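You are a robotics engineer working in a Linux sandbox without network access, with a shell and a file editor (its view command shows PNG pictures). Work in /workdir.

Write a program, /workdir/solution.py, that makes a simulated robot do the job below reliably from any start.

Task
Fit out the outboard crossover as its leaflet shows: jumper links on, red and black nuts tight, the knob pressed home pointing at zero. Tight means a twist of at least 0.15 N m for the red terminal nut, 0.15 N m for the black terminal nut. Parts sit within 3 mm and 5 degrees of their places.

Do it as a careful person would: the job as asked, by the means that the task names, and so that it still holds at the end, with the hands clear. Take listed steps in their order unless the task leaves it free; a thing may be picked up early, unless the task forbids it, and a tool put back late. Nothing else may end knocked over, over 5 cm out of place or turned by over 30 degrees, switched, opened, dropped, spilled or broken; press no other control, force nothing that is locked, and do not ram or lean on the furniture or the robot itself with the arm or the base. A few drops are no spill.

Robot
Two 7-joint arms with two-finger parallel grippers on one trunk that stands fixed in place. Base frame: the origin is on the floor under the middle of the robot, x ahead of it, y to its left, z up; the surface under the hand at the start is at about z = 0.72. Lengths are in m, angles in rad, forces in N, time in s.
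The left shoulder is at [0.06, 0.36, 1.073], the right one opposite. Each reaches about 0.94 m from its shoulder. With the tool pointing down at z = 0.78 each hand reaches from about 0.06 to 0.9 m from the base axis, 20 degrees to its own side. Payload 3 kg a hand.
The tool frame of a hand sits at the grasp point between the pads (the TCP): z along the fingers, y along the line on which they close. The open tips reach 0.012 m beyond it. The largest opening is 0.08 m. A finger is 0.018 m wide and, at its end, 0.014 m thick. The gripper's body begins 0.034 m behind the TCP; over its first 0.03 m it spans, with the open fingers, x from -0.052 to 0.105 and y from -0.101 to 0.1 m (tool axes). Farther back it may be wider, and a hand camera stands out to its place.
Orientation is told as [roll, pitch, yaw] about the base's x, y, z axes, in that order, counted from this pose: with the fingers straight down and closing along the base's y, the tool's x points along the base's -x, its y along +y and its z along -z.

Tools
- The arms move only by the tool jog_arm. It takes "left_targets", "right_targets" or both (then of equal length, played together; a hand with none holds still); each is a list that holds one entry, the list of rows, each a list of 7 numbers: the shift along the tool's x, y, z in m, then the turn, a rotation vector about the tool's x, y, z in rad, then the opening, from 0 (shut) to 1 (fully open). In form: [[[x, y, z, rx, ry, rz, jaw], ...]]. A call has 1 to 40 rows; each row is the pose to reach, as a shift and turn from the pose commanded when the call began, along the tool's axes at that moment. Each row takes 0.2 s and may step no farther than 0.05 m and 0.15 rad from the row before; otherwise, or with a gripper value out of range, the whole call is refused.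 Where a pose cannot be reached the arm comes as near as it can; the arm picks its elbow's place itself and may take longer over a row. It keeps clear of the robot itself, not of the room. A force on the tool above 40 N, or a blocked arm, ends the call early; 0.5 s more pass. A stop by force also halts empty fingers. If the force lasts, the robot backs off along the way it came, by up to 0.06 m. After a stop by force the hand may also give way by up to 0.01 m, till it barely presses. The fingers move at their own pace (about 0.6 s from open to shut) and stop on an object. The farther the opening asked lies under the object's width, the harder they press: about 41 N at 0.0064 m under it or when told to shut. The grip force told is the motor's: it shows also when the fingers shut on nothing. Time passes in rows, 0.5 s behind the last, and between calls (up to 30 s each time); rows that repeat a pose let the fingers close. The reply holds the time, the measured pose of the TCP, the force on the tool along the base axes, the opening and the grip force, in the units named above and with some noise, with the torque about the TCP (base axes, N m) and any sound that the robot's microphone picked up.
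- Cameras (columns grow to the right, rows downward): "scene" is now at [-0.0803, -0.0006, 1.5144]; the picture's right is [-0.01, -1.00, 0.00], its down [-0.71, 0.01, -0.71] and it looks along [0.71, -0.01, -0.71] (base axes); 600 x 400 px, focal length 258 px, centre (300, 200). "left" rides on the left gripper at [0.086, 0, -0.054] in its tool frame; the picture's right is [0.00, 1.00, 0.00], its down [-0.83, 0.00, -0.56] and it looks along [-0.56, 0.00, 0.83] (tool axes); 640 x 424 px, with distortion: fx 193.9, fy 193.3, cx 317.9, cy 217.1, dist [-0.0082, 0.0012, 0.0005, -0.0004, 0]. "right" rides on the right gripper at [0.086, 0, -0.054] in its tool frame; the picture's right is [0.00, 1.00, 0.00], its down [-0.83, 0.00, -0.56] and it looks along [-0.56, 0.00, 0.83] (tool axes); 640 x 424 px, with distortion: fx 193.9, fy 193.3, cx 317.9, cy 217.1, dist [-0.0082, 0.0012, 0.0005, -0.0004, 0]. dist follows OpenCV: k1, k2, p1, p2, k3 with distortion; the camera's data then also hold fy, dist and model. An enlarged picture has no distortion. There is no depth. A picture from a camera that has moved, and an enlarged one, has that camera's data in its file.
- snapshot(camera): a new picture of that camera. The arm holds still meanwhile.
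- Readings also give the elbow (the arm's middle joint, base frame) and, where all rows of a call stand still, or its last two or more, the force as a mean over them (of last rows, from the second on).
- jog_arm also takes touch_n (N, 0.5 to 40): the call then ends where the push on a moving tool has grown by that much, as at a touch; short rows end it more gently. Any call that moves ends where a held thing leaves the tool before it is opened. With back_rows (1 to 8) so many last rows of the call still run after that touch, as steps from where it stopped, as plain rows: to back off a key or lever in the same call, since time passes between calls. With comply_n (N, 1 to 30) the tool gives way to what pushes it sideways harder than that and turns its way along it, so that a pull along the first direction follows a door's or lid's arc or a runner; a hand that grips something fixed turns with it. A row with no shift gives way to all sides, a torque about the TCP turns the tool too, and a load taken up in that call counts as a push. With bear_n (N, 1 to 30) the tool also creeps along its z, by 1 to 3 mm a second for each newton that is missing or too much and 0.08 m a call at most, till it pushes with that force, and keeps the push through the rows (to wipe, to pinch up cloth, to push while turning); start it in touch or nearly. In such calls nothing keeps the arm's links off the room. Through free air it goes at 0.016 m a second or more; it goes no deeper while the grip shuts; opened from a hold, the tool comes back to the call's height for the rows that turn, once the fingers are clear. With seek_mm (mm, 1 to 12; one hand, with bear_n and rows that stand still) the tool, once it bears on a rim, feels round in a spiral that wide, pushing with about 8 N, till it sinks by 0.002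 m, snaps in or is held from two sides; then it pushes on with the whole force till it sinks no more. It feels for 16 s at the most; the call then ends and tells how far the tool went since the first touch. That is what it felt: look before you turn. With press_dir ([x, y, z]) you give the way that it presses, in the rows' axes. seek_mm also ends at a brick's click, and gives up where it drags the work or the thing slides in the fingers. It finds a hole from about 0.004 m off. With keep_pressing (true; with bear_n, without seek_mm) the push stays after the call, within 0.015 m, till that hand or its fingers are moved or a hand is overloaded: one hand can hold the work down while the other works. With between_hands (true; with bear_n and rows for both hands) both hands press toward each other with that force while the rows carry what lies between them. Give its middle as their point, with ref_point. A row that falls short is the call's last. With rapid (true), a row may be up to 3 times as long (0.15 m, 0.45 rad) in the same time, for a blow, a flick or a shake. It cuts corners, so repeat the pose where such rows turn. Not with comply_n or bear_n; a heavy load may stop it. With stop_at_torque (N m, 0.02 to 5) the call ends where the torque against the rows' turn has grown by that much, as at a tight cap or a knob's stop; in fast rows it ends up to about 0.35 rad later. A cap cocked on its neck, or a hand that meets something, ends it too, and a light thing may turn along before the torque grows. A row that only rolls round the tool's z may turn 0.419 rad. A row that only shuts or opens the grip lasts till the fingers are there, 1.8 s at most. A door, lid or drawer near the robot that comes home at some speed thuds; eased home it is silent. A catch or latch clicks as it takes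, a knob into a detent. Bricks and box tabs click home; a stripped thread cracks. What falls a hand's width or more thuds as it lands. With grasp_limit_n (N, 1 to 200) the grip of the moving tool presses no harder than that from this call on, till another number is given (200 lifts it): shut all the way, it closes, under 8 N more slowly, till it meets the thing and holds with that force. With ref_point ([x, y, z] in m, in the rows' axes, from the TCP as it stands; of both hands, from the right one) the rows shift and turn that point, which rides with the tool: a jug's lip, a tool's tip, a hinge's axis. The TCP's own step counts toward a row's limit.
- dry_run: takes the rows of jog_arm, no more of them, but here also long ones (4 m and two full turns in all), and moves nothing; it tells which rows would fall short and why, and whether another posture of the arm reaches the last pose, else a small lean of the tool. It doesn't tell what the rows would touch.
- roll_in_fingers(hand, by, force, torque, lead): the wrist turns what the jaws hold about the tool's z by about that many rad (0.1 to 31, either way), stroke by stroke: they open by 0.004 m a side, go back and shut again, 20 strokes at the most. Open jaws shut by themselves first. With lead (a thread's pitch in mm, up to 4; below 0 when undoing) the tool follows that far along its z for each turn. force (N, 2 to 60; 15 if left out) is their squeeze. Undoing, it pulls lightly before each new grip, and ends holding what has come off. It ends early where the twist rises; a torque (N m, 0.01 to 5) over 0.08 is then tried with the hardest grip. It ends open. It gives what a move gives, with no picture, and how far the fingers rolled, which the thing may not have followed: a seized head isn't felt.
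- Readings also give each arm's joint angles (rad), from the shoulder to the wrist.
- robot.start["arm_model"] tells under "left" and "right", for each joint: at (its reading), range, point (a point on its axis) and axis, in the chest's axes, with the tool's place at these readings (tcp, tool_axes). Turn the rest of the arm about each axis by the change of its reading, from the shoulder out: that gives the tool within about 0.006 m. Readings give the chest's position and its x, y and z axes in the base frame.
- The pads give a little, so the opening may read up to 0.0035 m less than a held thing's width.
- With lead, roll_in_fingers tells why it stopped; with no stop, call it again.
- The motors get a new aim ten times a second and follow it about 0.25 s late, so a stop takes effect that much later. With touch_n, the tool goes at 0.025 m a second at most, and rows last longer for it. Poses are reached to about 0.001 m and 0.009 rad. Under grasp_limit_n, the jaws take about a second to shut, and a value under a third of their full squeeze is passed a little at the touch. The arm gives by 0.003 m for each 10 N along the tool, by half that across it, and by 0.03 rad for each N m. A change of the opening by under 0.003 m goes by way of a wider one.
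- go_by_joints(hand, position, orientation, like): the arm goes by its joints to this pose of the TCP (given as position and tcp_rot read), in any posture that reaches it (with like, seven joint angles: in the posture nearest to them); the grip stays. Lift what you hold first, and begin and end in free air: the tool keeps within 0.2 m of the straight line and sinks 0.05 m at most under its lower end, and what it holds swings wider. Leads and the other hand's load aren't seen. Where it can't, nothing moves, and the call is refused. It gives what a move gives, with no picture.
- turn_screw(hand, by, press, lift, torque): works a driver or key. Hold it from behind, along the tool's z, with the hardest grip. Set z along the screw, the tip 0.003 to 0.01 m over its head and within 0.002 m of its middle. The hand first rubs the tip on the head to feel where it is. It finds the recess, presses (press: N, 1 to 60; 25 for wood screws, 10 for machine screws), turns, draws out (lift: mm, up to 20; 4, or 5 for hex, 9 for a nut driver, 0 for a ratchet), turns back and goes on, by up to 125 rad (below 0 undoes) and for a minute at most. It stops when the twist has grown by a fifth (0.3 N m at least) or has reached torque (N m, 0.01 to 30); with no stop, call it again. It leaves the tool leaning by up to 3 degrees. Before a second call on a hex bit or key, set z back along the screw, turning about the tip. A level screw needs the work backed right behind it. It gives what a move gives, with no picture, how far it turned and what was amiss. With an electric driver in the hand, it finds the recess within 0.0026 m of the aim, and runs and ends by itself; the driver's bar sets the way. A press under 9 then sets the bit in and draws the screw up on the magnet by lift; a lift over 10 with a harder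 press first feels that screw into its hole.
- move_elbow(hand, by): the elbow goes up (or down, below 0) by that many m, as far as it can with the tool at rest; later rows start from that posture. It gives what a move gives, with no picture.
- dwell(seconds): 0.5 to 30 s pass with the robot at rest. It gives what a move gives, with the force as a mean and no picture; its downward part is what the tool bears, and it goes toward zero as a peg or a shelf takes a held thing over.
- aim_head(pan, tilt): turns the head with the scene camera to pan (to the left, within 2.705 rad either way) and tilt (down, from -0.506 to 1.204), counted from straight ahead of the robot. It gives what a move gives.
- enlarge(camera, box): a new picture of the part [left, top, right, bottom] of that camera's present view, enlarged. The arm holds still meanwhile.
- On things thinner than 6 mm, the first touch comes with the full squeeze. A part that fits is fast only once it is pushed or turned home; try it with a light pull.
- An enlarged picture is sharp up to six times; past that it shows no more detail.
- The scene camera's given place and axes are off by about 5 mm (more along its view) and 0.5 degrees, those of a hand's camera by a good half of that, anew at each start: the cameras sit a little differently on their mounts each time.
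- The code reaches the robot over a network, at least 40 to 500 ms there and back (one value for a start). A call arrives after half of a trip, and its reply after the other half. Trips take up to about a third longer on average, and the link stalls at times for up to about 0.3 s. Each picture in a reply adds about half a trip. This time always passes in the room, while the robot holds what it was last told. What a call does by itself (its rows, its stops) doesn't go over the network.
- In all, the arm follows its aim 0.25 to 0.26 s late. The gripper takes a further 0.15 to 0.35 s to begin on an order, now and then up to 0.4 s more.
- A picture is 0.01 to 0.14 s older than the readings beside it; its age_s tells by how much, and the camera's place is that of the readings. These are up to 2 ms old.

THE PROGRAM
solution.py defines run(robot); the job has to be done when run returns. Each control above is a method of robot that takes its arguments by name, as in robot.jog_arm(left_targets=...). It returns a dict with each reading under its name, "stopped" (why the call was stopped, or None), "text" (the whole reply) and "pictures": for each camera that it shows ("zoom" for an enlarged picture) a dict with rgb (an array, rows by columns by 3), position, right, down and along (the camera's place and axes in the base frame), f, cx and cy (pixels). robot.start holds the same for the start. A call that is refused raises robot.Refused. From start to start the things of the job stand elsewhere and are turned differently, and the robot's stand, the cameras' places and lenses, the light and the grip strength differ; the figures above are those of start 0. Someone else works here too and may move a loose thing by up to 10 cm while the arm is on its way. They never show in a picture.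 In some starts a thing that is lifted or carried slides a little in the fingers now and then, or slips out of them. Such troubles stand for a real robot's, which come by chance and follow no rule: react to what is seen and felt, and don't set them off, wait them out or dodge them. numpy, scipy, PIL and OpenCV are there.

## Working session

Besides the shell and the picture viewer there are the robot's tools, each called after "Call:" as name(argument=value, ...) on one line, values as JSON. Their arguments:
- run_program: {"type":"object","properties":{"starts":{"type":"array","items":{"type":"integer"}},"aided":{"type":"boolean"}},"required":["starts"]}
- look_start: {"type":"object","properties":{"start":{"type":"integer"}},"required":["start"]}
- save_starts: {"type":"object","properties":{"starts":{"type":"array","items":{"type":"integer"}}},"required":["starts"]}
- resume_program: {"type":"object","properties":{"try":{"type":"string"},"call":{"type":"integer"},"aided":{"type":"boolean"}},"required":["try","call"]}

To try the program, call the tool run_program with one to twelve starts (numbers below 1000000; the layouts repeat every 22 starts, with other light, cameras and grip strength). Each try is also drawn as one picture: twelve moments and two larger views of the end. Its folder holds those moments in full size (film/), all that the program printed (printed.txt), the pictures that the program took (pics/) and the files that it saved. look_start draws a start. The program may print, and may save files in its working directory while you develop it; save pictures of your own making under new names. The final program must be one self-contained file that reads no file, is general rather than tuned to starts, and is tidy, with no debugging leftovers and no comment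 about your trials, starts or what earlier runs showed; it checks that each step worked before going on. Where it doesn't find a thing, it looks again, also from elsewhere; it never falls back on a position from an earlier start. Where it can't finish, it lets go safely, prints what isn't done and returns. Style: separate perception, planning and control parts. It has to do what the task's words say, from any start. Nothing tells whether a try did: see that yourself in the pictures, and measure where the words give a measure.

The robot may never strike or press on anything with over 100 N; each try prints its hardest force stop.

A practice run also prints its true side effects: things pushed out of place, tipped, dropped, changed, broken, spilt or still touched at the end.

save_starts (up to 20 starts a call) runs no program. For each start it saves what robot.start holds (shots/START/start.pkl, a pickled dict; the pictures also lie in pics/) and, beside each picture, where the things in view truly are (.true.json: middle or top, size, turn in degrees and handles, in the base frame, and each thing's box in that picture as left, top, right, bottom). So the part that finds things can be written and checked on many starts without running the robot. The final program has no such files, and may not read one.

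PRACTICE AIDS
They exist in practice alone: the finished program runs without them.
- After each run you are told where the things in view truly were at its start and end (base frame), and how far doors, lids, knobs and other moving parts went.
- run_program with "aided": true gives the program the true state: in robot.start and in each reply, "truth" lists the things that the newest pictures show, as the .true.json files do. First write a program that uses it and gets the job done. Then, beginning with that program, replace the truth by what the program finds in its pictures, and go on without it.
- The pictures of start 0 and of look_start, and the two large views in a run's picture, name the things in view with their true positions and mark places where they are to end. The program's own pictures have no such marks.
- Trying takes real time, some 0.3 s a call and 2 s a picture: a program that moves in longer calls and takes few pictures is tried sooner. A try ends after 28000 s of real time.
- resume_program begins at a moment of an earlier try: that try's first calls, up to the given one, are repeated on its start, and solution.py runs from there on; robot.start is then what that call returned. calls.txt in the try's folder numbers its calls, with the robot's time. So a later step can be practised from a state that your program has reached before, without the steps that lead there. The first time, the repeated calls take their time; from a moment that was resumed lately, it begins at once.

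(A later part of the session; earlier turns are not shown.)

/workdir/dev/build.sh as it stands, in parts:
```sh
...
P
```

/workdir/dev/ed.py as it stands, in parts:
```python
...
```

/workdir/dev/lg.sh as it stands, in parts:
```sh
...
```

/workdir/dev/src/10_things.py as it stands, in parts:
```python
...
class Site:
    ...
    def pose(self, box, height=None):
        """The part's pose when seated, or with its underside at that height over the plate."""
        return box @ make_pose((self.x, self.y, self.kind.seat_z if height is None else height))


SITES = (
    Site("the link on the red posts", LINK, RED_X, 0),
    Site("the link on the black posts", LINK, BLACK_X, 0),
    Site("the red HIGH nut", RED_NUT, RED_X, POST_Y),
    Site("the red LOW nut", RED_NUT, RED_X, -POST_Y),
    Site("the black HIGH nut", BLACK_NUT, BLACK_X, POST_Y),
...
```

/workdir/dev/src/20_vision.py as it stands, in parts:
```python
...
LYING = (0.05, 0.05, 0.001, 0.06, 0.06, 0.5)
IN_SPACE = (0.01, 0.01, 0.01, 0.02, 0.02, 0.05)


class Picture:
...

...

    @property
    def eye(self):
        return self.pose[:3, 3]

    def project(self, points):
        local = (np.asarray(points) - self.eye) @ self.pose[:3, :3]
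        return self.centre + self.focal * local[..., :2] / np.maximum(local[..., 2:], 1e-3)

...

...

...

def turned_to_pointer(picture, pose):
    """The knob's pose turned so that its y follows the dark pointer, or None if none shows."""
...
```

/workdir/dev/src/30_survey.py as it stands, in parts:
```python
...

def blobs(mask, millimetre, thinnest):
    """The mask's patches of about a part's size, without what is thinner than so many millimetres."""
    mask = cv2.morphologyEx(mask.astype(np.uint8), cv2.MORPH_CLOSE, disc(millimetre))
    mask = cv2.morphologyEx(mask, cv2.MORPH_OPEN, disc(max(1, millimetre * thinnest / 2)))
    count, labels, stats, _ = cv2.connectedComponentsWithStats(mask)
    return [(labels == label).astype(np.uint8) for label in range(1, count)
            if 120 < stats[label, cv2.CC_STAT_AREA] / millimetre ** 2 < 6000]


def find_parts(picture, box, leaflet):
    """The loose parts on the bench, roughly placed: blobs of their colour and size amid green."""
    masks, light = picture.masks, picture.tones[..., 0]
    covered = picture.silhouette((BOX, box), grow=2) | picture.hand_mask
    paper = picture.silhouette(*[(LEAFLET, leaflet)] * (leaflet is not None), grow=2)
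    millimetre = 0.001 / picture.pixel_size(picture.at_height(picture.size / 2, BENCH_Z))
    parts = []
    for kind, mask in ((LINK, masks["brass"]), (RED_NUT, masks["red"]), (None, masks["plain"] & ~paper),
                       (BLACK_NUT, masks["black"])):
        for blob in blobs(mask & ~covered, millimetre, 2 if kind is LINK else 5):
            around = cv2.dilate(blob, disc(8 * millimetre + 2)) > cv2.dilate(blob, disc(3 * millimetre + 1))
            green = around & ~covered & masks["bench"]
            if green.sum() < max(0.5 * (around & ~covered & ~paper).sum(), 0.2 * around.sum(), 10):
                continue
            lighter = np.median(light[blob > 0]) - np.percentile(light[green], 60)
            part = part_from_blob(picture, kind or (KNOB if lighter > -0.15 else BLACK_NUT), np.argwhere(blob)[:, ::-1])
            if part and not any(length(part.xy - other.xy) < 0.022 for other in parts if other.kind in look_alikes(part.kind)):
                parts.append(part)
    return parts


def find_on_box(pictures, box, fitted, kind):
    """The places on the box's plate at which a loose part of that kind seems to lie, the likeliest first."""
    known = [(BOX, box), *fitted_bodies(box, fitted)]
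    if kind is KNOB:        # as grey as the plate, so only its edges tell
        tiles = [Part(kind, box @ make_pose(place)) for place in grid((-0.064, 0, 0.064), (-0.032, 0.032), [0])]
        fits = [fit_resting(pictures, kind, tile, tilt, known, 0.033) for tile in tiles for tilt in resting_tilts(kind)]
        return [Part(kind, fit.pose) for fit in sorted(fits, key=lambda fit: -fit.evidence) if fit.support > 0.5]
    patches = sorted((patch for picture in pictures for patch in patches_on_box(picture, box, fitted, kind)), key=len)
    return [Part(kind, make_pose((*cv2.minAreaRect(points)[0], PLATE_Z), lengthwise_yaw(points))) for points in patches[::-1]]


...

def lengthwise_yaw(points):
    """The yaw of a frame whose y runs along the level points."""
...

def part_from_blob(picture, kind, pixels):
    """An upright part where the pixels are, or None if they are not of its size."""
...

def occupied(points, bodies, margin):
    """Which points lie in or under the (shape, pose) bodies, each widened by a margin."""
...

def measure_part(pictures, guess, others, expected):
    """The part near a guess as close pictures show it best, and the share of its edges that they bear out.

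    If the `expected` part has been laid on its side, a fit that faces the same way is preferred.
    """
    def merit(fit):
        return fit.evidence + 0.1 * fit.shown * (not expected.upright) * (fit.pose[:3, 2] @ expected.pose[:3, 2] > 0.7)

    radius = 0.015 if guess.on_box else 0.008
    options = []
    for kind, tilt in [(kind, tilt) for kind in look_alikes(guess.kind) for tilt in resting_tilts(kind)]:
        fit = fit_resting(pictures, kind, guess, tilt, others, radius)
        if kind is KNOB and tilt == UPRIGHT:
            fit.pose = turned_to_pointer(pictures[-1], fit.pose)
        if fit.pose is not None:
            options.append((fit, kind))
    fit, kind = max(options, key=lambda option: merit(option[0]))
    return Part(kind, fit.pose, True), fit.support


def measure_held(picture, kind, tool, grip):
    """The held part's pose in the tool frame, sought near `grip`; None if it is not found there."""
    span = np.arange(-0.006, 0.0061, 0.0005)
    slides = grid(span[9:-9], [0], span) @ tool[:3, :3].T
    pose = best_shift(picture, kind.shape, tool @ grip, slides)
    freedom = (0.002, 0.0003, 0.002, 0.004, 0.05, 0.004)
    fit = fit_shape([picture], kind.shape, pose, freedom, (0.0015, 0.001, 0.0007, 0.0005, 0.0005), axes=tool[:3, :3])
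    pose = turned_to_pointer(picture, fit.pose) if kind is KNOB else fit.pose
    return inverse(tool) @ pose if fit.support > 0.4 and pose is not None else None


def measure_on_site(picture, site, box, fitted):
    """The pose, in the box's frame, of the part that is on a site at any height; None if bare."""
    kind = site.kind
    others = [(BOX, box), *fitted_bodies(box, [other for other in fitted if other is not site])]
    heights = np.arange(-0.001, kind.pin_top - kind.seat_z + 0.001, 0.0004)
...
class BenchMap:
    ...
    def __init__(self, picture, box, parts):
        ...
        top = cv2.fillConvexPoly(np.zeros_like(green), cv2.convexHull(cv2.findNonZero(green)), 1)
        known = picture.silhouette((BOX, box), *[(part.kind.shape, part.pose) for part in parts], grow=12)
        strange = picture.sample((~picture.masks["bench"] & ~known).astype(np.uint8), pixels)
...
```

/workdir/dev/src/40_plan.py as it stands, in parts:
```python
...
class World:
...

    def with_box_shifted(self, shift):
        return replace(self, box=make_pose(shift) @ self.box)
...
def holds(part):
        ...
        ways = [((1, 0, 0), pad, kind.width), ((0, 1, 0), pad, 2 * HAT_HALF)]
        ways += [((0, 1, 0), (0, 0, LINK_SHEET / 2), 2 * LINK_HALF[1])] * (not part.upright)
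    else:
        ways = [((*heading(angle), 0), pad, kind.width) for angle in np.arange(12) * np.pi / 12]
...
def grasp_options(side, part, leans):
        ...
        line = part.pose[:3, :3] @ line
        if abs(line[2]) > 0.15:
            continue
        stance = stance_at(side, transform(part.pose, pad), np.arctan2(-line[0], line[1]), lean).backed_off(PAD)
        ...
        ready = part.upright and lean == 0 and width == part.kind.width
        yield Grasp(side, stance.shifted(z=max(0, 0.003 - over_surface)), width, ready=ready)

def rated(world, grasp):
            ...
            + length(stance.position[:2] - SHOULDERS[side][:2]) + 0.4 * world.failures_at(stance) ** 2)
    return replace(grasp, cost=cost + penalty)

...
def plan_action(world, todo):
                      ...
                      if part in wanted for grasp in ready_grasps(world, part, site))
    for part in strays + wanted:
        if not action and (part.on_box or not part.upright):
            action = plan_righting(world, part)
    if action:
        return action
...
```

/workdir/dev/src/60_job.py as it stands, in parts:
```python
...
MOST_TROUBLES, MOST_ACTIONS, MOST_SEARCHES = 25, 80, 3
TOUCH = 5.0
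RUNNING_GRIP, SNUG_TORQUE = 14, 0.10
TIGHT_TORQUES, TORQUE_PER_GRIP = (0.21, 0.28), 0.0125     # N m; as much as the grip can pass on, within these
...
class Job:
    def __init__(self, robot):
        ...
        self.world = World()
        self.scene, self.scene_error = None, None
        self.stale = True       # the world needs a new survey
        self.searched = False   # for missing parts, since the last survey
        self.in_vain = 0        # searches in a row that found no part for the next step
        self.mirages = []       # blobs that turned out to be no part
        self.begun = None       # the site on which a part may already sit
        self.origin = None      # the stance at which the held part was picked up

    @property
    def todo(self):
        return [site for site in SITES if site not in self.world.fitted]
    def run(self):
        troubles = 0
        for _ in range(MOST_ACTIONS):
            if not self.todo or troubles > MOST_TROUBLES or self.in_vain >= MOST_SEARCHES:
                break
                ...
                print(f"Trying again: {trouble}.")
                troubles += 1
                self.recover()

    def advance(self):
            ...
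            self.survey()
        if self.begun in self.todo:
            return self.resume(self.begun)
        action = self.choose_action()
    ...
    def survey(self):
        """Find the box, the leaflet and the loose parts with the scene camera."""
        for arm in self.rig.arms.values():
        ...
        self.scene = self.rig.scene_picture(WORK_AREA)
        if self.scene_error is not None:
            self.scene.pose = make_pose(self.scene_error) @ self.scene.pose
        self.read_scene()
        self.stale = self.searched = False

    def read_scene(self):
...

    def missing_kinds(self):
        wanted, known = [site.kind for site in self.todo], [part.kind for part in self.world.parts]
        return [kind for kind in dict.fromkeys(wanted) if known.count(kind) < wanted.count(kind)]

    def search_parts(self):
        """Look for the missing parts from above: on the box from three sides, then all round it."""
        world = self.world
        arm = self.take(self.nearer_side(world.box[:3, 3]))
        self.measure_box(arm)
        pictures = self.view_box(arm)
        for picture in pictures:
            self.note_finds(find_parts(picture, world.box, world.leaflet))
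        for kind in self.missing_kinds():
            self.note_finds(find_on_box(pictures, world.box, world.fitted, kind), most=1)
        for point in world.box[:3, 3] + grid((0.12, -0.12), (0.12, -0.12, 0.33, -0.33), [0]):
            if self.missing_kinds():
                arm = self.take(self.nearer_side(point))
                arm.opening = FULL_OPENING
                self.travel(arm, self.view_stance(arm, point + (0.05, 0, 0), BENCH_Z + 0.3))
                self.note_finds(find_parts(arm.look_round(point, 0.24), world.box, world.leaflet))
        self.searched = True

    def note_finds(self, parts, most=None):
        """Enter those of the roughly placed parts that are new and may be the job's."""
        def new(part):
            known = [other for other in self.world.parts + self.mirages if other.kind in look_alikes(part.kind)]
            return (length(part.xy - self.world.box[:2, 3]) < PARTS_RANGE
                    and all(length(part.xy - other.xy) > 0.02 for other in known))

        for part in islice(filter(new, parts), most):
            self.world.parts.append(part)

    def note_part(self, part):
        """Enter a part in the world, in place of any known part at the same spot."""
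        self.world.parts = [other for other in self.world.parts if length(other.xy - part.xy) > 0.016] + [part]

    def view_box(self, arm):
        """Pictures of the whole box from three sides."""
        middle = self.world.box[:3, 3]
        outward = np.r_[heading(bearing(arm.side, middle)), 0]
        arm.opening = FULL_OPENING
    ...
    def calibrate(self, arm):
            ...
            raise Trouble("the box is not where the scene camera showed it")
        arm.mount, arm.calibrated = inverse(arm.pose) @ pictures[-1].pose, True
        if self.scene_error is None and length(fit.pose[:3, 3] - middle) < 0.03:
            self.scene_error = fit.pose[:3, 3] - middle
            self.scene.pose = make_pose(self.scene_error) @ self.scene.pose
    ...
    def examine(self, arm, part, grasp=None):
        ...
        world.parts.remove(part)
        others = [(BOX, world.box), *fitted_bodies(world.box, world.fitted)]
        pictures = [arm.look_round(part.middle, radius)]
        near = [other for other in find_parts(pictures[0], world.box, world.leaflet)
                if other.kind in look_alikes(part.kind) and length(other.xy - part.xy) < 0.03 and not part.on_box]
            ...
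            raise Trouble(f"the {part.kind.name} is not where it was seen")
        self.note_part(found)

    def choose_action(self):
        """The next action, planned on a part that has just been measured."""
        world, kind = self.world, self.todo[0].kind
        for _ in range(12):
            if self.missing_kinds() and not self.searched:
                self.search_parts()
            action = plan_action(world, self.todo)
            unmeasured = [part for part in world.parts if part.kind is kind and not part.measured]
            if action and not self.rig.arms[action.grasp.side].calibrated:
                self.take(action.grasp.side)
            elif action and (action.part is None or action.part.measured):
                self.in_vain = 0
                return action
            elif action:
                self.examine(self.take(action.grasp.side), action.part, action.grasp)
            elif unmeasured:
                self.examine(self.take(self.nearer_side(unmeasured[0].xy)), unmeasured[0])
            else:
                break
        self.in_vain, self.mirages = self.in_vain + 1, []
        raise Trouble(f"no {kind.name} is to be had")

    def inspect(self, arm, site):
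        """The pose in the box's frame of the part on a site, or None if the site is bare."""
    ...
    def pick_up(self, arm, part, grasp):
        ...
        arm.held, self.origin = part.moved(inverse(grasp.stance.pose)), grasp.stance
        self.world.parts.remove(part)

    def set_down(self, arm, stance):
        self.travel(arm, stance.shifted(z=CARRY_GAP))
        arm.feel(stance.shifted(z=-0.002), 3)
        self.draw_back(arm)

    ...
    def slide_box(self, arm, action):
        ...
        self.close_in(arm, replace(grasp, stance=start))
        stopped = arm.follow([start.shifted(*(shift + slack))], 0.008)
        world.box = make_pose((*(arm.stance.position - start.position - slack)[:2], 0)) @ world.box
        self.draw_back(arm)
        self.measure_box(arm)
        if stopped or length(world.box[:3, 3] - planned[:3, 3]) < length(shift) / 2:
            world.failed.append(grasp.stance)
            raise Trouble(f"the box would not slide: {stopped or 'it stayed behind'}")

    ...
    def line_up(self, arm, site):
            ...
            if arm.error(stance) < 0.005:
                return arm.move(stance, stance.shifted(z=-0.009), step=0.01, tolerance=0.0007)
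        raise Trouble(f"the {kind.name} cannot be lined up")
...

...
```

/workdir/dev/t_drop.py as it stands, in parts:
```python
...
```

View /tmp/m.png

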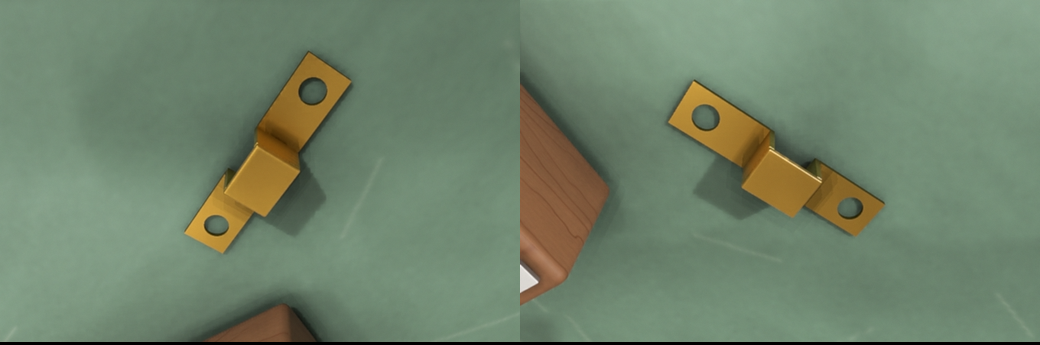

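```bash
cd /workdir/dev; cp -r src src_v020; python3 - <<'E'
from ed import Ed
e=Ed('20_vision.py')
e.rep('''IN_SPACE = (0.01, 0.01, 0.01, 0.02, 0.02, 0.05)
''','''IN_SPACE = (0.01, 0.01, 0.01, 0.02, 0.02, 0.05)
TUMBLED = (0.01, 0.01, 0.01, 0.3, 0.3, 0.3)
''')
e.rep('''def turned_to_pointer(picture, pose):''','''def colour_score(picture, colour, unclear, place):
    """For each pixel: 1 in the colour, falling to -2 away from it, and 0 on the `unclear` bodies."""
    pixel = picture.pixel_size(place)
    neutral = picture.silhouette(*unclear, grow=0.001 / pixel) | picture.hand_mask
    away = pixel * cv2.distanceTransform((~picture.masks[colour] & ~neutral).astype(np.uint8), cv2.DIST_L2, 3)
    return np.where(neutral, 0, np.maximum(1 - away / 0.0015, -2)).astype(np.float32)


def poses_by_colour(pictures, kind, cells, unclear):
    """Distinct poses among the cells, in any attitude, at which all pictures show the kind's colour."""
    scores = [colour_score(picture, kind.colour, unclear, cells.mean((0, 1))) for picture in pictures]
    floor, random = cells[..., 2].min(), np.random.default_rng(0)
    marks = random.choice(np.vstack([points for points, _ in kind.shape.curves]), 60) - (0, 0, kind.height / 2)

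    def likeness(points):
        return sum(picture.sample(score, picture.project(points)) for picture, score in zip(pictures, scores))

    def rate(states):       # rows of a place and a rotation vector
        points = states[:, None, :3] + marks @ Rotation.from_rotvec(states[:, 3:]).inv().as_matrix()
        return likeness(points).mean(1) - 100 * np.maximum(floor - 0.002 - points[..., 2].min(1), 0)

    seeds = cells[likeness(cells) > 1.1]
    if len(seeds) < 20:
        return []
    turns = Rotation.random(20000, random)
    offsets = turns.apply(random.choice(marks, len(turns))) * random.random((len(turns), 1))
    states = np.c_[random.choice(seeds, len(turns)) - offsets, turns.as_rotvec()]
    states = states[np.argsort(-rate(states))[:400]]
    for size in np.geomspace(0.005, 0.0005, 120):
        tried = states + size * random.normal(0, np.repeat([0.5, 1 / kind.radius], 3), states.shape)
        states = np.where((rate(tried) > rate(states))[:, None], tried, states)
    poses = []
    for state in states[np.argsort(-rate(states))]:
        pose = make_pose(state[:3], turn=state[3:]) @ make_pose((0, 0, -kind.height / 2))
        if all(pose[:3, 2] @ other[:3, 2] < 0.95 or length(pose[:3, 3] - other[:3, 3]) > 0.005 for other in poses):
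            poses.append(pose)
    return poses[:20]


def fit_tumbled(pictures, kind, poses, others):
    """The best fit of a part in any attitude, starting from the poses and from the best fits turned over."""
    pivot, random, fits = make_pose((0, 0, 0.64 * kind.height)), np.random.default_rng(0), []
    for _ in range(3):
        fits += [fit_shape(pictures, kind.shape, pose, TUMBLED, (0.003, 0.002, 0.0015, 0.001, 0.0007, 0.0005), others)
                 for pose in poses]
        fits.sort(key=lambda fit: -fit.evidence)
        poses = [fit.pose @ pivot @ make_pose(turn=random.normal((0, flip, 0), 0.002 / kind.radius)) @ inverse(pivot)
                 for fit, flip in product(fits[:2], (0, 0, np.pi, np.pi))]
    return fits[0]


def turned_to_pointer(picture, pose):''')
e.save()

e=Ed('30_survey.py')
e.rep('''    @property
    def xy(self):''','''    @property
    def body(self):
        return self.kind.shape, self.pose

    @property
    def xy(self):''')
e.between('def blobs(','def lengthwise_yaw','''def blobs(mask, millimetre, thinnest):
    """The mask's whole patches of about a part's size, without what is thinner than so many millimetres."""
    mask = cv2.morphologyEx(mask.astype(np.uint8), cv2.MORPH_CLOSE, disc(millimetre))
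    mask = cv2.morphologyEx(mask, cv2.MORPH_OPEN, disc(max(1, millimetre * thinnest / 2)))
    count, labels, stats, _ = cv2.connectedComponentsWithStats(mask)
    cut = np.r_[labels[[0, -1]].ravel(), labels[:, [0, -1]].ravel()]
    return [(labels == label).astype(np.uint8) for label in range(1, count)
            if label not in cut and 120 < stats[label, cv2.CC_STAT_AREA] / millimetre ** 2 < 6000]


def find_parts(picture, known, leaflet, any_outline=False):
    """The loose parts on the bench beside the `known` bodies, roughly placed: blobs of their colour amid green."""
    masks, light = picture.masks, picture.tones[..., 0]
    covered = picture.silhouette(*known, grow=2) | picture.hand_mask
    paper = picture.silhouette(*[(LEAFLET, leaflet)] * (leaflet is not None), grow=2)
    millimetre = 0.001 / picture.pixel_size(picture.at_height(picture.size / 2, BENCH_Z))
    parts = []
    for kind, mask in ((LINK, masks["brass"]), (RED_NUT, masks["red"]), (None, masks["plain"] & ~paper),
                       (BLACK_NUT, masks["black"])):
        for blob in blobs(mask & ~covered, millimetre, 2 if kind is LINK else 5):
            around = cv2.dilate(blob, disc(8 * millimetre + 2)) > cv2.dilate(blob, disc(3 * millimetre + 1))
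            green = around & ~covered & masks["bench"]
            if green.sum() < max(0.5 * (around & ~covered & ~paper).sum(), 0.2 * around.sum(), 10):
                continue
            lighter = np.median(light[blob > 0]) - np.percentile(light[green], 60)
            part, whole = part_from_blob(picture, kind or (KNOB if lighter > -0.15 else BLACK_NUT), blob)
            if (whole or any_outline) and not is_among(part, parts):
                parts.append(part)
    return parts


def is_among(part, others):
    return any(length(part.xy - other.xy) < 0.021 for other in others if other.kind in look_alikes(part.kind))


def find_on_box(pictures, box, known, kind):
    """The loose part of that kind that lies on the box amid the `known` bodies, or None."""
    if kind is KNOB:        # as grey as the plate, so only its edges tell
        tiles = [Part(kind, box @ make_pose(place)) for place in grid((-0.064, 0, 0.064), (-0.032, 0.032), [0])]
        fits = [fit_resting(pictures, kind, tile, tilt, known, 0.033) for tile in tiles for tilt in resting_tilts(kind)]
        poses = [fit.pose for fit in sorted(fits, key=lambda fit: -fit.evidence)[:8]]
    else:
        poses = poses_by_colour(pictures, kind, cells_over(box, np.add(BOX_HALF, 0.01)), [(POSTS, box), *known[1:]])
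    fit = fit_tumbled(pictures, kind, poses, known) if poses else None
    part = fit and Part(kind, fit.pose)
    return part if fit and fit.support > 0.55 and part.on_box and not occupied(part.middle[None], known, 0)[0] else None


def cells_over(pose, half):
    """Points that fill the space over a level rectangle, as high as a part may stand; in rows by columns."""
    heights = np.arange(0, 0.04, 0.003)
    return transform(pose, grid(*(np.arange(-side, side, 0.002) for side in half), heights)).reshape(-1, len(heights), 3)


''')
e.between('def part_from_blob(','def occupied','''def part_from_blob(picture, kind, blob):
    """An upright part where the blob is, and whether the blob has the outline of one whole part."""
    points = picture.at_height(np.argwhere(blob)[:, ::-1], BENCH_Z + {LINK: 0.005, KNOB: 0.015}.get(kind, 0.011))[:, :2]
    middle, sides, _ = cv2.minAreaRect(points.astype(np.float32))
    narrow, long = sorted(sides)
    if kind is LINK:
        whole = 0.045 < long < 0.095 and 0.009 < narrow < 0.042
    else:
        whole = 0.016 < long < 0.052 and 0.012 < narrow < 0.036
    return Part(kind, make_pose((*middle, BENCH_Z), lengthwise_yaw(points))), whole


''')
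e.between('def measure_part(','def measure_held','''def measure_part(pictures, guess, others, expected):
    """The part near a guess as close pictures show it best, and the share of its edges that they bear out.

    If the `expected` part has been laid on its side, a fit that faces the same way is preferred.
    """
    def resting_near(part):
        return [(fit_resting(pictures, kind, part, tilt, others, 0.015 if part.on_box else 0.008), kind, 0.0)
                for kind in look_alikes(part.kind) for tilt in resting_tilts(kind)]

    def merit(option):
        fit, kind, handicap = option
        if kind is KNOB and tilt_of(fit.pose) < 0.03 and turned_to_pointer(pictures[-1], fit.pose) is None:
            return -np.inf
        as_laid = not expected.upright and fit.pose[:3, 2] @ expected.pose[:3, 2] > 0.7
        return fit.evidence + (0.1 * as_laid - handicap) * fit.shown

    options = resting_near(guess)
    if len(pictures) > 1 and max(options, key=merit)[0].support < 0.75:
        tumbled = measure_tumbled(pictures, guess, [fit.pose for fit, kind, _ in options if kind is guess.kind], others)
        options += [(tumbled, guess.kind, 0.05), *resting_near(Part(guess.kind, tumbled.pose))]
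    fit, kind, _ = max(options, key=merit)
    part = Part(kind, fit.pose, True)
    return Part(kind, turned_to_pointer(pictures[-1], fit.pose), True) if kind is KNOB and part.upright else part, fit.support


def measure_tumbled(pictures, guess, poses, others):
    """The fit of a part that may be propped up on something or lie well off the guess; `others` begin with the box."""
    kind = guess.kind
    if kind is not KNOB:
        cells = cells_over(make_pose((*guess.xy, guess.surface_z)), [kind.radius + 0.02] * 2)
        poses = poses + poses_by_colour(pictures, kind, cells, [(POSTS, others[0][1]), *others[1:]] if guess.on_box else others)
    return fit_tumbled(pictures, kind, [guess.pose, *poses], others)


''')
e.rep('''*[(part.kind.shape, part.pose) for part in parts]''','''*[part.body for part in parts]''')
e.save()

e=Ed('40_plan.py')
e.rep('''    def with_box_shifted(self, shift):''','''    @property
    def bodies(self):
        """The shapes and poses of the box, then of what is fitted, then of the closely seen parts."""
        return [(BOX, self.box), *fitted_bodies(self.box, self.fitted),
                *(part.body for part in self.parts if part.measured or part.on_box)]

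    def with_box_shifted(self, shift):''')
e.rep('''        ways += [((0, 1, 0), (0, 0, LINK_SHEET / 2), 2 * LINK_HALF[1])] * (not part.upright)
''','''        ways += [((0, 0, 1), (0, y, kind.height / 2), kind.height) for y in (-0.009, 0.009)]
        ways += [((0, 1, 0), (0, 0, LINK_SHEET / 2), 2 * LINK_HALF[1])] * (not part.upright)
''')
e.rep('''        if abs(line[2]) > 0.15:
            continue''','''        if abs(line[2]) > (0.5 if part.kind is LINK else 0.15):
            continue''')
e.rep('''        yield Grasp(side, stance.shifted(z=max(0, 0.003 - over_surface)), width, ready=ready)''',
'''        cost = 3 * max(abs(line[2]) - 0.15, 0) + (width + FINGER_PLAY > FULL_OPENING)
        yield Grasp(side, stance.shifted(z=max(0, 0.003 - over_surface)), width, ready=ready, cost=cost)''')
e.rep('''    return replace(grasp, cost=cost + penalty)''','''    return replace(grasp, cost=grasp.cost + cost + penalty)''')
e.rep('''    for part in strays + wanted:
        if not action and (part.on_box or not part.upright):
            action = plan_righting(world, part)
    if action:''','''    for part in strays:
        action = action or plan_move(world, part, [can_grasp])
    for part in wanted:
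        action = action or (None if part.upright or part.on_box else plan_righting(world, part))
    if action:''')
e.save()
E
grep -n "find_parts\|find_on_box" src/60_job.py
```

```text
142:        self.note_finds(find_parts(self.scene, world.box, world.leaflet))
166:            self.note_finds(find_parts(picture, world.box, world.leaflet))
168:            self.note_finds(find_on_box(pictures, world.box, world.fitted, kind), most=1)
174:                self.note_finds(find_parts(arm.look_round(point, 0.24), world.box, world.leaflet))
245:        near = [other for other in find_parts(pictures[0], world.box, world.leaflet)
```

```bash
cd /workdir/dev; python3 - <<'E'
from ed import Ed
e=Ed('60_job.py')
e.rep('''        self.searched = False   # for missing parts, since the last survey
        self.in_vain = 0        # searches in a row that found no part for the next step
''','''        self.troubles = 0
        self.in_vain = 0        # surveys in a row that found no part for the next step
''')
e.rep('''        troubles = 0
        for _ in range(MOST_ACTIONS):
            if not self.todo or troubles > MOST_TROUBLES''','''        for _ in range(MOST_ACTIONS):
            if not self.todo or self.troubles > MOST_TROUBLES''')
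e.rep('''                troubles += 1
''','''                self.troubles += 1
''')
e.rep('''        if self.begun in self.todo:
            return''','''        if self.begun in self.todo and not any(part.on_box for part in self.world.parts):
            return''')
e.rep('''        """Find the box, the leaflet and the loose parts with the scene camera."""''','''        """Find the box, the leaflet and the loose parts with the scene camera; look closer if anything is amiss."""''')
e.rep('''        self.stale = self.searched = False
''','''        if self.troubles or self.missing_kinds():
            self.search_parts()
        self.stale = False
''')
e.rep('''        self.note_finds(find_parts(self.scene, world.box, world.leaflet))
''','''        self.note_finds(self.scene)
''')
e.between('    def missing_kinds','    def view_box','''    def missing_kinds(self):
        wanted, known = [site.kind for site in self.todo], [part.kind for part in self.world.parts]
        return [kind for kind in dict.fromkeys(wanted) if known.count(kind) < wanted.count(kind)]

    def search_parts(self):
        """Look from above for dropped and missing parts: on the box from three sides, then all round it."""
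        world = self.world
        arm = self.take(self.nearer_side(world.box[:3, 3]))
        self.measure_box(arm)
        pictures = self.view_box(arm)
        for kind in dict.fromkeys([self.todo[0].kind, *self.missing_kinds()]):
            self.note_stray(find_on_box(pictures, world.box, world.bodies, kind))
        for picture in pictures:
            self.note_finds(picture)
        for point in world.box[:3, 3] + grid((0.12, -0.12), (0.12, -0.12, 0.33, -0.33), [0]):
            if self.missing_kinds():
                arm = self.take(self.nearer_side(point))
                arm.opening = FULL_OPENING
                self.travel(arm, self.view_stance(arm, point + (0.05, 0, 0), BENCH_Z + 0.3))
                pictures.append(arm.look_round(point, 0.24))
                self.note_finds(pictures[-1])
        for picture in pictures:
            self.note_finds(picture, leftovers=True)

    def note_finds(self, picture, leftovers=False):
        """Enter the new parts that a picture shows on the bench; with `leftovers`, any blob of a missing kind."""
        world = self.world
        if leftovers and not self.missing_kinds():
            return
        for part in find_parts(picture, world.bodies, world.leaflet, leftovers):
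            rough = [other for other in world.parts if not other.measured and not other.on_box]
            if (length(part.xy - world.box[:2, 3]) < PARTS_RANGE and not is_among(part, rough + self.mirages)
                    and (not leftovers or part.kind in self.missing_kinds())):
                world.parts.append(part)

    def note_stray(self, part):
        """Enter a part found on the box, unless it sits on a site of its own."""
        if part is None or is_among(part, self.mirages):
            return
        site = next((site for site in self.todo if site.bears(self.world.box, part)), None)
        if site:
            self.begun = site
        else:       # the scene camera may have taken it for a part on the bench behind the box
            self.world.parts = [other for other in self.world.parts if other.on_box] + [part]
            self.note_finds(self.scene)

    def note_part(self, part):
        """Enter a part in the world, in place of any known part at the same spot."""
        self.world.parts = [other for other in self.world.parts
                            if length(other.xy - part.xy) > (0.005 if other.measured else 0.016)] + [part]

''')
e.rep('''        arm.mount, arm.calibrated = inverse(arm.pose) @ pictures[-1].pose, True
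        if self.scene_error is None and length(fit.pose[:3, 3] - middle) < 0.03:
''','''        first = not any(other.calibrated for other in self.rig.arms.values())
        arm.mount, arm.calibrated = inverse(arm.pose) @ pictures[-1].pose, True
        if first and length(fit.pose[:3, 3] - middle) < 0.03:
''')
e.rep('''        self.scene, self.scene_error = None, None
''','''        self.scene, self.scene_error = None, np.zeros(3)
''')
e.rep('''        if self.scene_error is not None:
            self.scene.pose = make_pose(self.scene_error) @ self.scene.pose
''','''        self.scene.pose = make_pose(self.scene_error) @ self.scene.pose
''')
e.rep('''        others = [(BOX, world.box), *fitted_bodies(world.box, world.fitted)]
        pictures = [arm.look_round(part.middle, radius)]
        near = [other for other in find_parts(pictures[0], world.box, world.leaflet)''','''        others = world.bodies
        pictures = [arm.look_round(part.middle, radius)]
        near = [other for other in find_parts(pictures[0], others, world.leaflet)''')
e.rep('''        self.note_part(found)

''','''        self.note_part(found)
        self.note_finds(pictures[-1], leftovers=True)

''')
e.between('    def choose_action','    def inspect','''    def choose_action(self):
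        """The next action, planned on a part that has just been measured, as have its close neighbours."""
        world, kind = self.world, self.todo[0].kind
        for _ in range(12):
            action = plan_action(world, self.todo)
            doubtful = [part for part in world.parts if not part.measured and (
                action.part and distance_to_part(action.part, part.corners).min() < 0.015 if action else part.kind is kind)]
            if action and not self.rig.arms[action.grasp.side].calibrated:
                self.take(action.grasp.side)
            elif action and action.part in doubtful:
                self.examine(self.take(action.grasp.side), action.part, action.grasp)
            elif doubtful:
                self.examine(self.take(action.grasp.side if action else self.nearer_side(doubtful[0].xy)), doubtful[0])
            elif action:
                self.in_vain = 0
                return action
            else:
                break
        self.in_vain, self.mirages = self.in_vain + 1, []
        raise Trouble(f"no {kind.name} is to be had")

''')
e.rep('''        self.world.parts.remove(part)

    def set_down''','''        self.world.parts.remove(part)
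        if part.on_box and arm.feel(grasp.stance.shifted(z=0.015), 8):
            arm.open(grasp.opening)
            raise Trouble(f"the {part.kind.name} is caught on the box")

    def set_down''')
e.rep('''                return arm.move(stance, stance.shifted(z=-0.009), step=0.01, tolerance=0.0007)''','''                return arm.move(stance, stance.shifted(z=-0.009), step=GENTLE_STEP, tolerance=0.0007, touch_n=TOUCH)''')
e.rep('''        for attempt in range(3):
            self.line_up(arm, site)
            self.begun = site
''','''        self.begun = site
        for attempt in range(3):
            self.line_up(arm, site)
''')
e.rep('''            self.begun = None
        else:
            self.make_fast(arm, site)
''','''            self.begun = None
        else:
            self.make_fast(arm, site)
            self.stale = True
''')
e.save()
e=Ed('10_things.py')
e.rep('''self.kind.seat_z if height is None else height))
''','''self.kind.seat_z if height is None else height))

    def bears(self, box, part):
        """Whether the part sits on this site's posts or shaft, at any height."""
        local = inverse(self.pose(box)) @ part.pose
        in_line = part.kind is not LINK or abs(local[0, 1]) < 0.06
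        return part.kind is self.kind and in_line and length(local[:2, 3]) < 0.002 and tilt_of(local) < 0.1
''')
e.save()
E
./lg.sh 021_start13 138 152 230; grep -l "would not slide" ../runs/*/log.txt
```

```text
 138 t237 l n0 GO p[ 606.9 86.1 1065.3] y-0.46 l-0.00 q0.1 gap25.7 g0 F[-0.5, 0.5, 0.1] T0.01 
 139 t239 l n7 p[606. 87.9 878.4] y-0.46 l0.00 q0.0 gap25.7 g0 F[-0.6, 1.4, 0.1] T-0.03 
 fit box pic141 s0.94 n463 [606.2 86.6 778. ] yaw -109.2 tilt 0.0
 142 t242 l n5 p[628.4 152.3 831.8] y-0.34 l0.00 q-0.0 gap32.3 g0 F[-0.2, 0.1, 0.0] T0.0 
 143 t244 l n9 {tn: 5.0} p[628.8 150.9 800.8] y-0.34 l0.00 q-0.0 gap32.3 g0 F[0.6, 0.1, -0.2] T-0.05 
 144 t245 l n2 p[628.9 150.9 801. ] y-0.34 l0.00 q-0.0 gap32.3 g0 F[0.3, -0.3, -0.1] T-0.03 
 145 t246 l n1 {gl: 200} p[628.8 150.9 800.9] y-0.34 l0.00 q-0.0 gap15.5 g32 F[-0.1, 0.3, -0.6] T0.03 
 146 t248 l n8 p[629.2 145.9 800.7] y-0.34 l0.01 q-0.0 gap15.4 g32 F[0.2, 1.5, -0.8] T-0.06 STOP 4 the force on the tool passed its limit at 40 N (the readings are from after the stop) 
 147 t249 l n1 p[629.2 145.9 800.7] y-0.34 l0.01 q-0.0 gap25.2 g0 F[0.0, -0.1, 0.3] T0.01 
 148 t250 l n3 p[629.8 145.9 830.8] y-0.34 l0.01 q-0.0 gap25.2 g0 F[-0.3, 0.2, -0.5] T0.0 
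 149 t252 l n4 p[607.9 85. 878.3] y-0.46 l-0.00 q0.0 gap25.2 g0 F[0.3, -1.1, 0.3] T0.03 
 fit box pic151 s0.95 n467 [607.1 82.6 778. ] yaw -109.4 tilt 0.0
PRINT Trying again: the box would not slide: STOP 4 the force on the tool passed its limit at 40 N (the readings are from after the stop)
> recover [] call 151 real 354
> survey [] call 151 real 354
 152 t255 l n7 p[ 606.5 86.8 1064.7] y-0.46 l-0.00 q0.0 gap25.2 g0 F[0.4, -0.7, 0.3] T0.0 
../runs/014_start0/log.txt
../runs/014_start1/log.txt
../runs/014_start11/log.txt
../runs/014_start2/log.txt
../runs/014_start3/log.txt
../runs/014_start4/log.txt
../runs/014_start9/log.txt
../runs/021_start13/log.txt
```

```bash
cd /workdir/dev; python3 - <<'E'
import glob,re,numpy as np
for f in sorted(glob.glob('../runs/0[12]*/log.txt')):
    L=open(f).read().split('\n'); run=f.split('/')[2]
    if run[:3] not in ('013','015','016','017','018','020','021'): continue
    for i,l in enumerate(L):
        if l.startswith('> slide') or l.startswith('> shift_box'):
            for j in range(i+1,min(i+22,len(L)-2)):
                if 'grasp_limit_n' in L[j]:
                    p=lambda s:np.array(re.search(r'p\[([^\]]*)\]',s).group(1).split(),float)
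                    k=j+1
                    try:
                        print(run,L[k].split()[0],L[k].split()[2:4],(p(L[k])-p(L[j])).round(0),re.search(r' (y-?[\d.]+ l\S+) .*(gap.*) T',L[k]).groups(), 'STOP' if 'stopped' in L[k] else '')
                    except Exception as e: print(run,'?')
                    break
E
```

```text
013_start14 27 ['l', 'n3'] [-0. -0. -0.] ('y-0.37 l-0.002', 'gap0.0 g27 F[0.0, -0.2, -0.3]') 
013_start14 43 ['l', 'n8'] [-47.  19.  -1.] ('y-0.37 l-0.007', 'gap65.5 g39 F[9.6, -3.2, -0.6]') 
020_start0 53 ['l', 'n10'] [-58.  -0.   4.] ('y0.37 l-0.01', 'gap16.6 g41 F[12.7, -2.6, 2.2]') 
020_start0 69 ['l', 'n3'] [-8. -0.  4.] ('y0.56 l-0.01', 'gap15.4 g41 F[13.4, -0.8, 1.2]') 
020_start0 228 ['l', 'n9'] [-48. -28.   1.] ('y0.59 l-0.01', 'gap15.2 g41 F[11.5, 6.9, -0.7]') 
020_start1 94 ['r', 'n8'] [-49.   7.   1.] ('y1.48 l-0.00', 'gap15.7 g30 F[13.1, -1.7, 0.3]') 
020_start14 99 ['r', 'n9'] [-58.  -2.   3.] ('y1.19 l-0.01', 'gap15.2 g40 F[13.5, -1.6, 0.7]') 
020_start3 70 ['l', 'n11'] [-70.  20.   2.] ('y-1.60 l-0.00', 'gap15.6 g31 F[10.3, -3.2, 0.0]') 
021_start13 146 ['l', 'n8'] [ 0. -5. -0.] ('y-0.34 l0.01', 'gap15.4 g32 F[0.2, 1.5, -0.8]') STOP
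021_start13 167 ['r', 'n7'] [  8. -37.   2.] ('y2.80 l-0.01', 'gap15.2 g32 F[-2.5, 13.1, -0.5]') 
021_start2 126 ['l', 'n11'] [-38. -56.  -0.] ('y-0.58 l0.01', 'gap7.5 g29 F[6.5, 10.2, 0.1]') 
021_start2 519 ['r', 'n3'] [-8. -1.  2.] ('y1.37 l-0.00', 'gap15.5 g29 F[13.5, -1.7, 0.5]') 
021_start5 78 ['r', 'n5'] [-17.  -2.   3.] ('y1.41 l-0.01', 'gap15.5 g26 F[15.6, 0.9, 1.3]') 
021_start5 747 ['r', 'n12'] [-52. -59.   0.] ('y1.43 l-0.01', 'gap15.5 g27 F[5.8, 9.0, 0.1]') 
021_start8 68 ['r', 'n9'] [-58.  -1.   3.] ('y1.44 l-0.00', 'gap15.3 g42 F[12.8, -0.7, 2.0]') 
```

```bash
cd /workdir/dev; python3 - <<'E'
from ed import Ed
e=Ed('60_job.py')
e.rep('''        stopped = arm.follow([start.shifted(*(shift + slack))], 0.008)
''','''        arm.feel(start.shifted(*(shift + slack)), SLIDING_FORCE, 0.005)
''')
e.rep('''        if stopped or length(world.box[:3, 3] - planned[:3, 3]) < length(shift) / 2:
            world.failed.append(grasp.stance)
            raise Trouble(f"the box would not slide: {stopped or 'it stayed behind'}")''','''        if length(world.box[:3, 3] - planned[:3, 3]) < length(shift) / 2:
            world.failed.append(grasp.stance)
            raise Trouble("the box would not slide")''')
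e.rep('''TOUCH = 5.0
''','''TOUCH, SLIDING_FORCE = 5.0, 26.0
''')
e.save()
E
./build.sh lib; cat t_plan.py | head -30; sed -n 1,25p t_survey.py; ls ../shots | head -30; ls ../runs | grep -c .
```

```text
from t_survey import *
import sys
K={'jumper link':LINK,'red terminal nut':RED_NUT,'black terminal nut':BLACK_NUT,'treble knob':KNOB}
def world(s):
    L=pickle.load(open(f'../runs/012_start{s}/log.pkl','rb'))
    pic=scene(L); box=find_box(pic,(0.65,0),0.4); parts=[p for p in find_parts(pic,box) if length(p.xy-box[:2,3])<0.42]
    return World(box,find_leaflet(pic,box),BenchMap(pic,box,parts),parts)
def step(W,todo,o):
    a=plan_action(W,todo)
    if a is None: o.append('STUCK'+todo[0].kind.colour); return None
    l=(f"l{a.grasp.stance.lean}" if a.grasp.stance.lean else '')+('T' if a.grasp.play==TIGHT_PLAY else '')
    if a.site: W.parts.remove(a.part); W.fitted.append(a.site); todo.remove(a.site); o.append(a.grasp.side[0]+l); return W
    sh=a.goal.position-a.grasp.stance.position
    if a.part is None: o.append(f"BOX{a.grasp.side[0]}{sh[0]*100:.0f},{sh[1]*100:.0f}w{a.grasp.width*1000:.0f}"+l); return W.with_box_shifted(sh)
    W.parts.remove(a.part); W.parts.append(settled(carried(a.part,a.grasp.stance,a.goal)))
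    o.append(f"{'flip' if a.goal.lean!=a.grasp.stance.lean else 'mv'}{a.part.kind.colour[:3]}{a.grasp.side[0]}{length(sh)*100:.0f}"+l+(f"t{a.goal.yaw-a.grasp.stance.yaw:.1f}" if a.goal.yaw!=a.grasp.stance.yaw else ''))
    return W
def play(W):
    W=replace(W,parts=list(W.parts),fitted=list(W.fitted)); todo=[s for s in SITES if s not in W.fitted]; o=[]; tm=0
    while todo and len(o)<25 and W:
        t0=time.time(); W=step(W,todo,o); tm=max(tm,time.time()-t0)
    return o,tm,todo
if __name__=='__main__':
  for s in (0,3,5,7,10,11,13,14,17,18):
    o,tm,_=play(world(s)); print(s,' '.join(o),f"{tm:.1f}s")
import pickle,time,sys
from sol import *
from truths import truth
from mont import mont
np.set_printoptions(precision=3,suppress=True,linewidth=160)
MOUNT=make_pose((0.086,0,-0.054)); MOUNT[:3,:3]=np.array([[0,1,0],[-.827,0,-.5622],[-.5622,0,.827]]).T
def scene(L):
    t=[p for p in L if p['tag']=='tile']; p=t[0]
    im=np.vstack([np.hstack([t[0]['rgb'],t[2]['rgb']]),np.hstack([t[1]['rgb'],t[3]['rgb']])])
    T=make_pose(p['position']); T[:3,:3]=np.c_[p['right'],p['down'],p['along']]
    return Picture(im,T,p['f'],(p['cx'],p['cy']))
def handpic(p,mount=MOUNT):
    T=make_pose(p['tp']); T[:3,:3]=p['tR']
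    return Picture(p['rgb'],T@mount,p['f'],(p['cx'],p['cy']),(hand_shape(p.get('gap',0.08)),T))
def draw(pic,bodies,others=(),im=None):
    im=pic.rgb.copy() if im is None else im
    for sh,T in bodies:
        for a in visible_edges(pic,sh,T,others)[2]: cv2.circle(im,(int(a[0]*16),int(a[1]*16)),12,(0,255,255),-1,cv2.LINE_AA,4)
    return im
if __name__=='__main__':
  ims=[]
  for s in (0,3,5,7,10,11,13,14,17,18):
    L=pickle.load(open(f'../runs/012_start{s}/log.pkl','rb')); tr=truth(s)
    tb=[t for t in tr if 'cross' in t['name']][0]
    for k,pic in enumerate([scene(L)]+[handpic(p) for p in L if p['tag']=='wide']):
0
1
10
11
12
13
14
15
16
17
18
19
2
3
4
5
6
7
8
9
59
```

```bash
cd /workdir/dev; sed -i 's/find_parts(pic,box) if/find_parts(pic,[(BOX,box)],find_leaflet(pic,box)) if/' t_plan.py; sed -i "s/find_parts(a\['pic'\],a\['box'\],None)/find_parts(a['pic'],[(BOX,a['box'])],None)/" t_rest.py
cat > t_scene.py <<'E'
# the scene survey of recorded runs: parts found per kind
import glob,json,os,sys
from t_survey import *
from PIL import Image
def scenes(run):
    fs=sorted(glob.glob(f'../runs/{run}/pics/*.png'),key=lambda f:int(os.path.basename(f).split('_')[0])); out=[]
    for i,f in enumerate(fs):
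        if f.endswith('scene.png') and all(g.endswith('zoom.png') for g in fs[i+1:i+5]) and len(fs[i+1:i+5])==4:
            t=[np.array(Image.open(g).convert('RGB')) for g in fs[i+1:i+5]]; p=json.load(open(fs[i+1][:-3]+'json'))
            T=make_pose(p['position']); T[:3,:3]=np.c_[p['right'],p['down'],p['along']]
            out.append(lambda t=t,T=T,p=p:Picture(np.vstack([np.hstack(t[:2]),np.hstack(t[2:])]),T,p['f'],(p['cx'],p['cy'])))
    return out
if __name__=='__main__':
    for run in sorted(os.listdir('../runs')):
        if run[:3] not in sys.argv[1:]: continue
        pic=scenes(run)[0](); box=find_box(pic,(0.65,0),0.4); lf=find_leaflet(pic,box)
        ps=[p for p in find_parts(pic,[(BOX,box)],lf) if length(p.xy-box[:2,3])<0.5]
        print(run,[sum(p.kind is k for p in ps) for k in (LINK,RED_NUT,BLACK_NUT,KNOB)],lf is not None,end='; ')
E
python3 t_scene.py 013 014 018 020 021; echo; python3 t_plan.py; python3 t_rest.py | awk '/BAD/{print} END{print NR" cases"}'
```

```text
013_start10 [2, 2, 2, 1] True; 013_start14 [2, 2, 2, 1] True; 014_start0 [2, 2, 2, 1] True; 014_start1 [2, 2, 2, 1] True; 014_start11 [2, 2, 2, 1] True; 014_start12 [2, 2, 2, 1] True; 014_start2 [2, 2, 2, 1] True; 014_start3 [2, 2, 2, 1] True; 014_start4 [2, 2, 2, 1] True; 014_start5 [2, 2, 2, 1] True; 014_start6 [2, 2, 2, 1] True; 014_start7 [4, 2, 2, 1] True; 014_start8 [2, 2, 2, 1] True; 014_start9 [2, 2, 2, 1] True; 018_start18 [2, 2, 2, 1] True; 018_start2 [2, 2, 2, 1] True; 020_start0 [2, 2, 2, 1] True; 020_start1 [2, 2, 2, 1] True; 020_start10 [2, 2, 2, 1] True; 020_start14 [2, 2, 2, 1] True; 020_start3 [2, 2, 2, 1] True; 020_start7 [2, 2, 2, 1] True; 021_start13 [2, 2, 2, 1] True; 021_start17 [2, 2, 2, 1] True; 021_start2 [2, 2, 2, 1] True; 021_start5 [2, 2, 2, 1] True; 021_start8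 [2, 2, 2, 1] True; 021_start9 [2, 2, 2, 1] True; 
0 l BOXl-6,0w16 mvbral3l-0.3 l mvredr3 l BOXl-4,-4w16 r r mvblar11l-0.3 l l 0.4s
3 l BOXl-7,2w16 mvbral3l-0.3 l l mvredr20l-0.15 l mvblar14 l STUCKblack 1.0s
5 mvbral3l-0.15 l BOXr-2,0w16 mvbral5 l r r r mvblar1l-0.15 r l 0.3s
7 r mvbral5l0.45 l r mvredl7l-0.45 l l r r 0.2s
10 l l r r r r r 0.1s
11 l mvredr8 BOXr-4,-10w16 mvbral21l-0.3 r l r r mvblar6l-0.15 r r 1.9s
13 r l r mvredl9l-0.45 l r l r 0.3s
14 l BOXr-4,1w16 l r mvredr28l-0.45 l r r l 0.6s
17 l l r mvredl3l-0.15 l l mvblal7l-0.45 l r 0.3s
18 l BOXl-3,0w16 mvbral10l0.6 l r r r r l 0.1s
34 cases
```

```bash
cd /workdir/dev; python3 - <<'E'
from t_scene import *
from t_plan import world
W=world(3); print([(p.kind.colour,p.xy) for p in W.parts])
L=pickle.load(open('../runs/012_start3/log.pkl','rb')); p3=scene(L)
pic=scenes('014_start7')[0](); box=find_box(pic,(0.65,0),0.4); lf=find_leaflet(pic,box)
ims=[]
for pc,bx in ((pic,box),(p3,W.box)):
    im=pc.rgb.copy(); m=pc.masks['black']; im[m]=im[m]//2+np.array([127,0,127],np.uint8)
    for p in find_parts(pc,[(BOX,bx)],find_leaflet(pc,bx)):
        u=pc.project(p.middle).astype(int); cv2.circle(im,tuple(map(int,u)),22,(0,255,255),1); cv2.putText(im,p.kind.colour,(int(u[0])+20,int(u[1])),0,0.5,(0,255,255))
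    ims.append(im)
mont(ims,cols=2,w=800,h=533)
E
```

```text
[('brass', array([0.775, 0.347])), ('brass', array([0.797, 0.239])), ('red', array([ 0.852, -0.216])), ('red', array([ 0.724, -0.053])), ('black', array([ 0.896, -0.06 ])), ('black', array([ 0.801, -0.188])), ('grey', array([0.671, 0.281]))]
```

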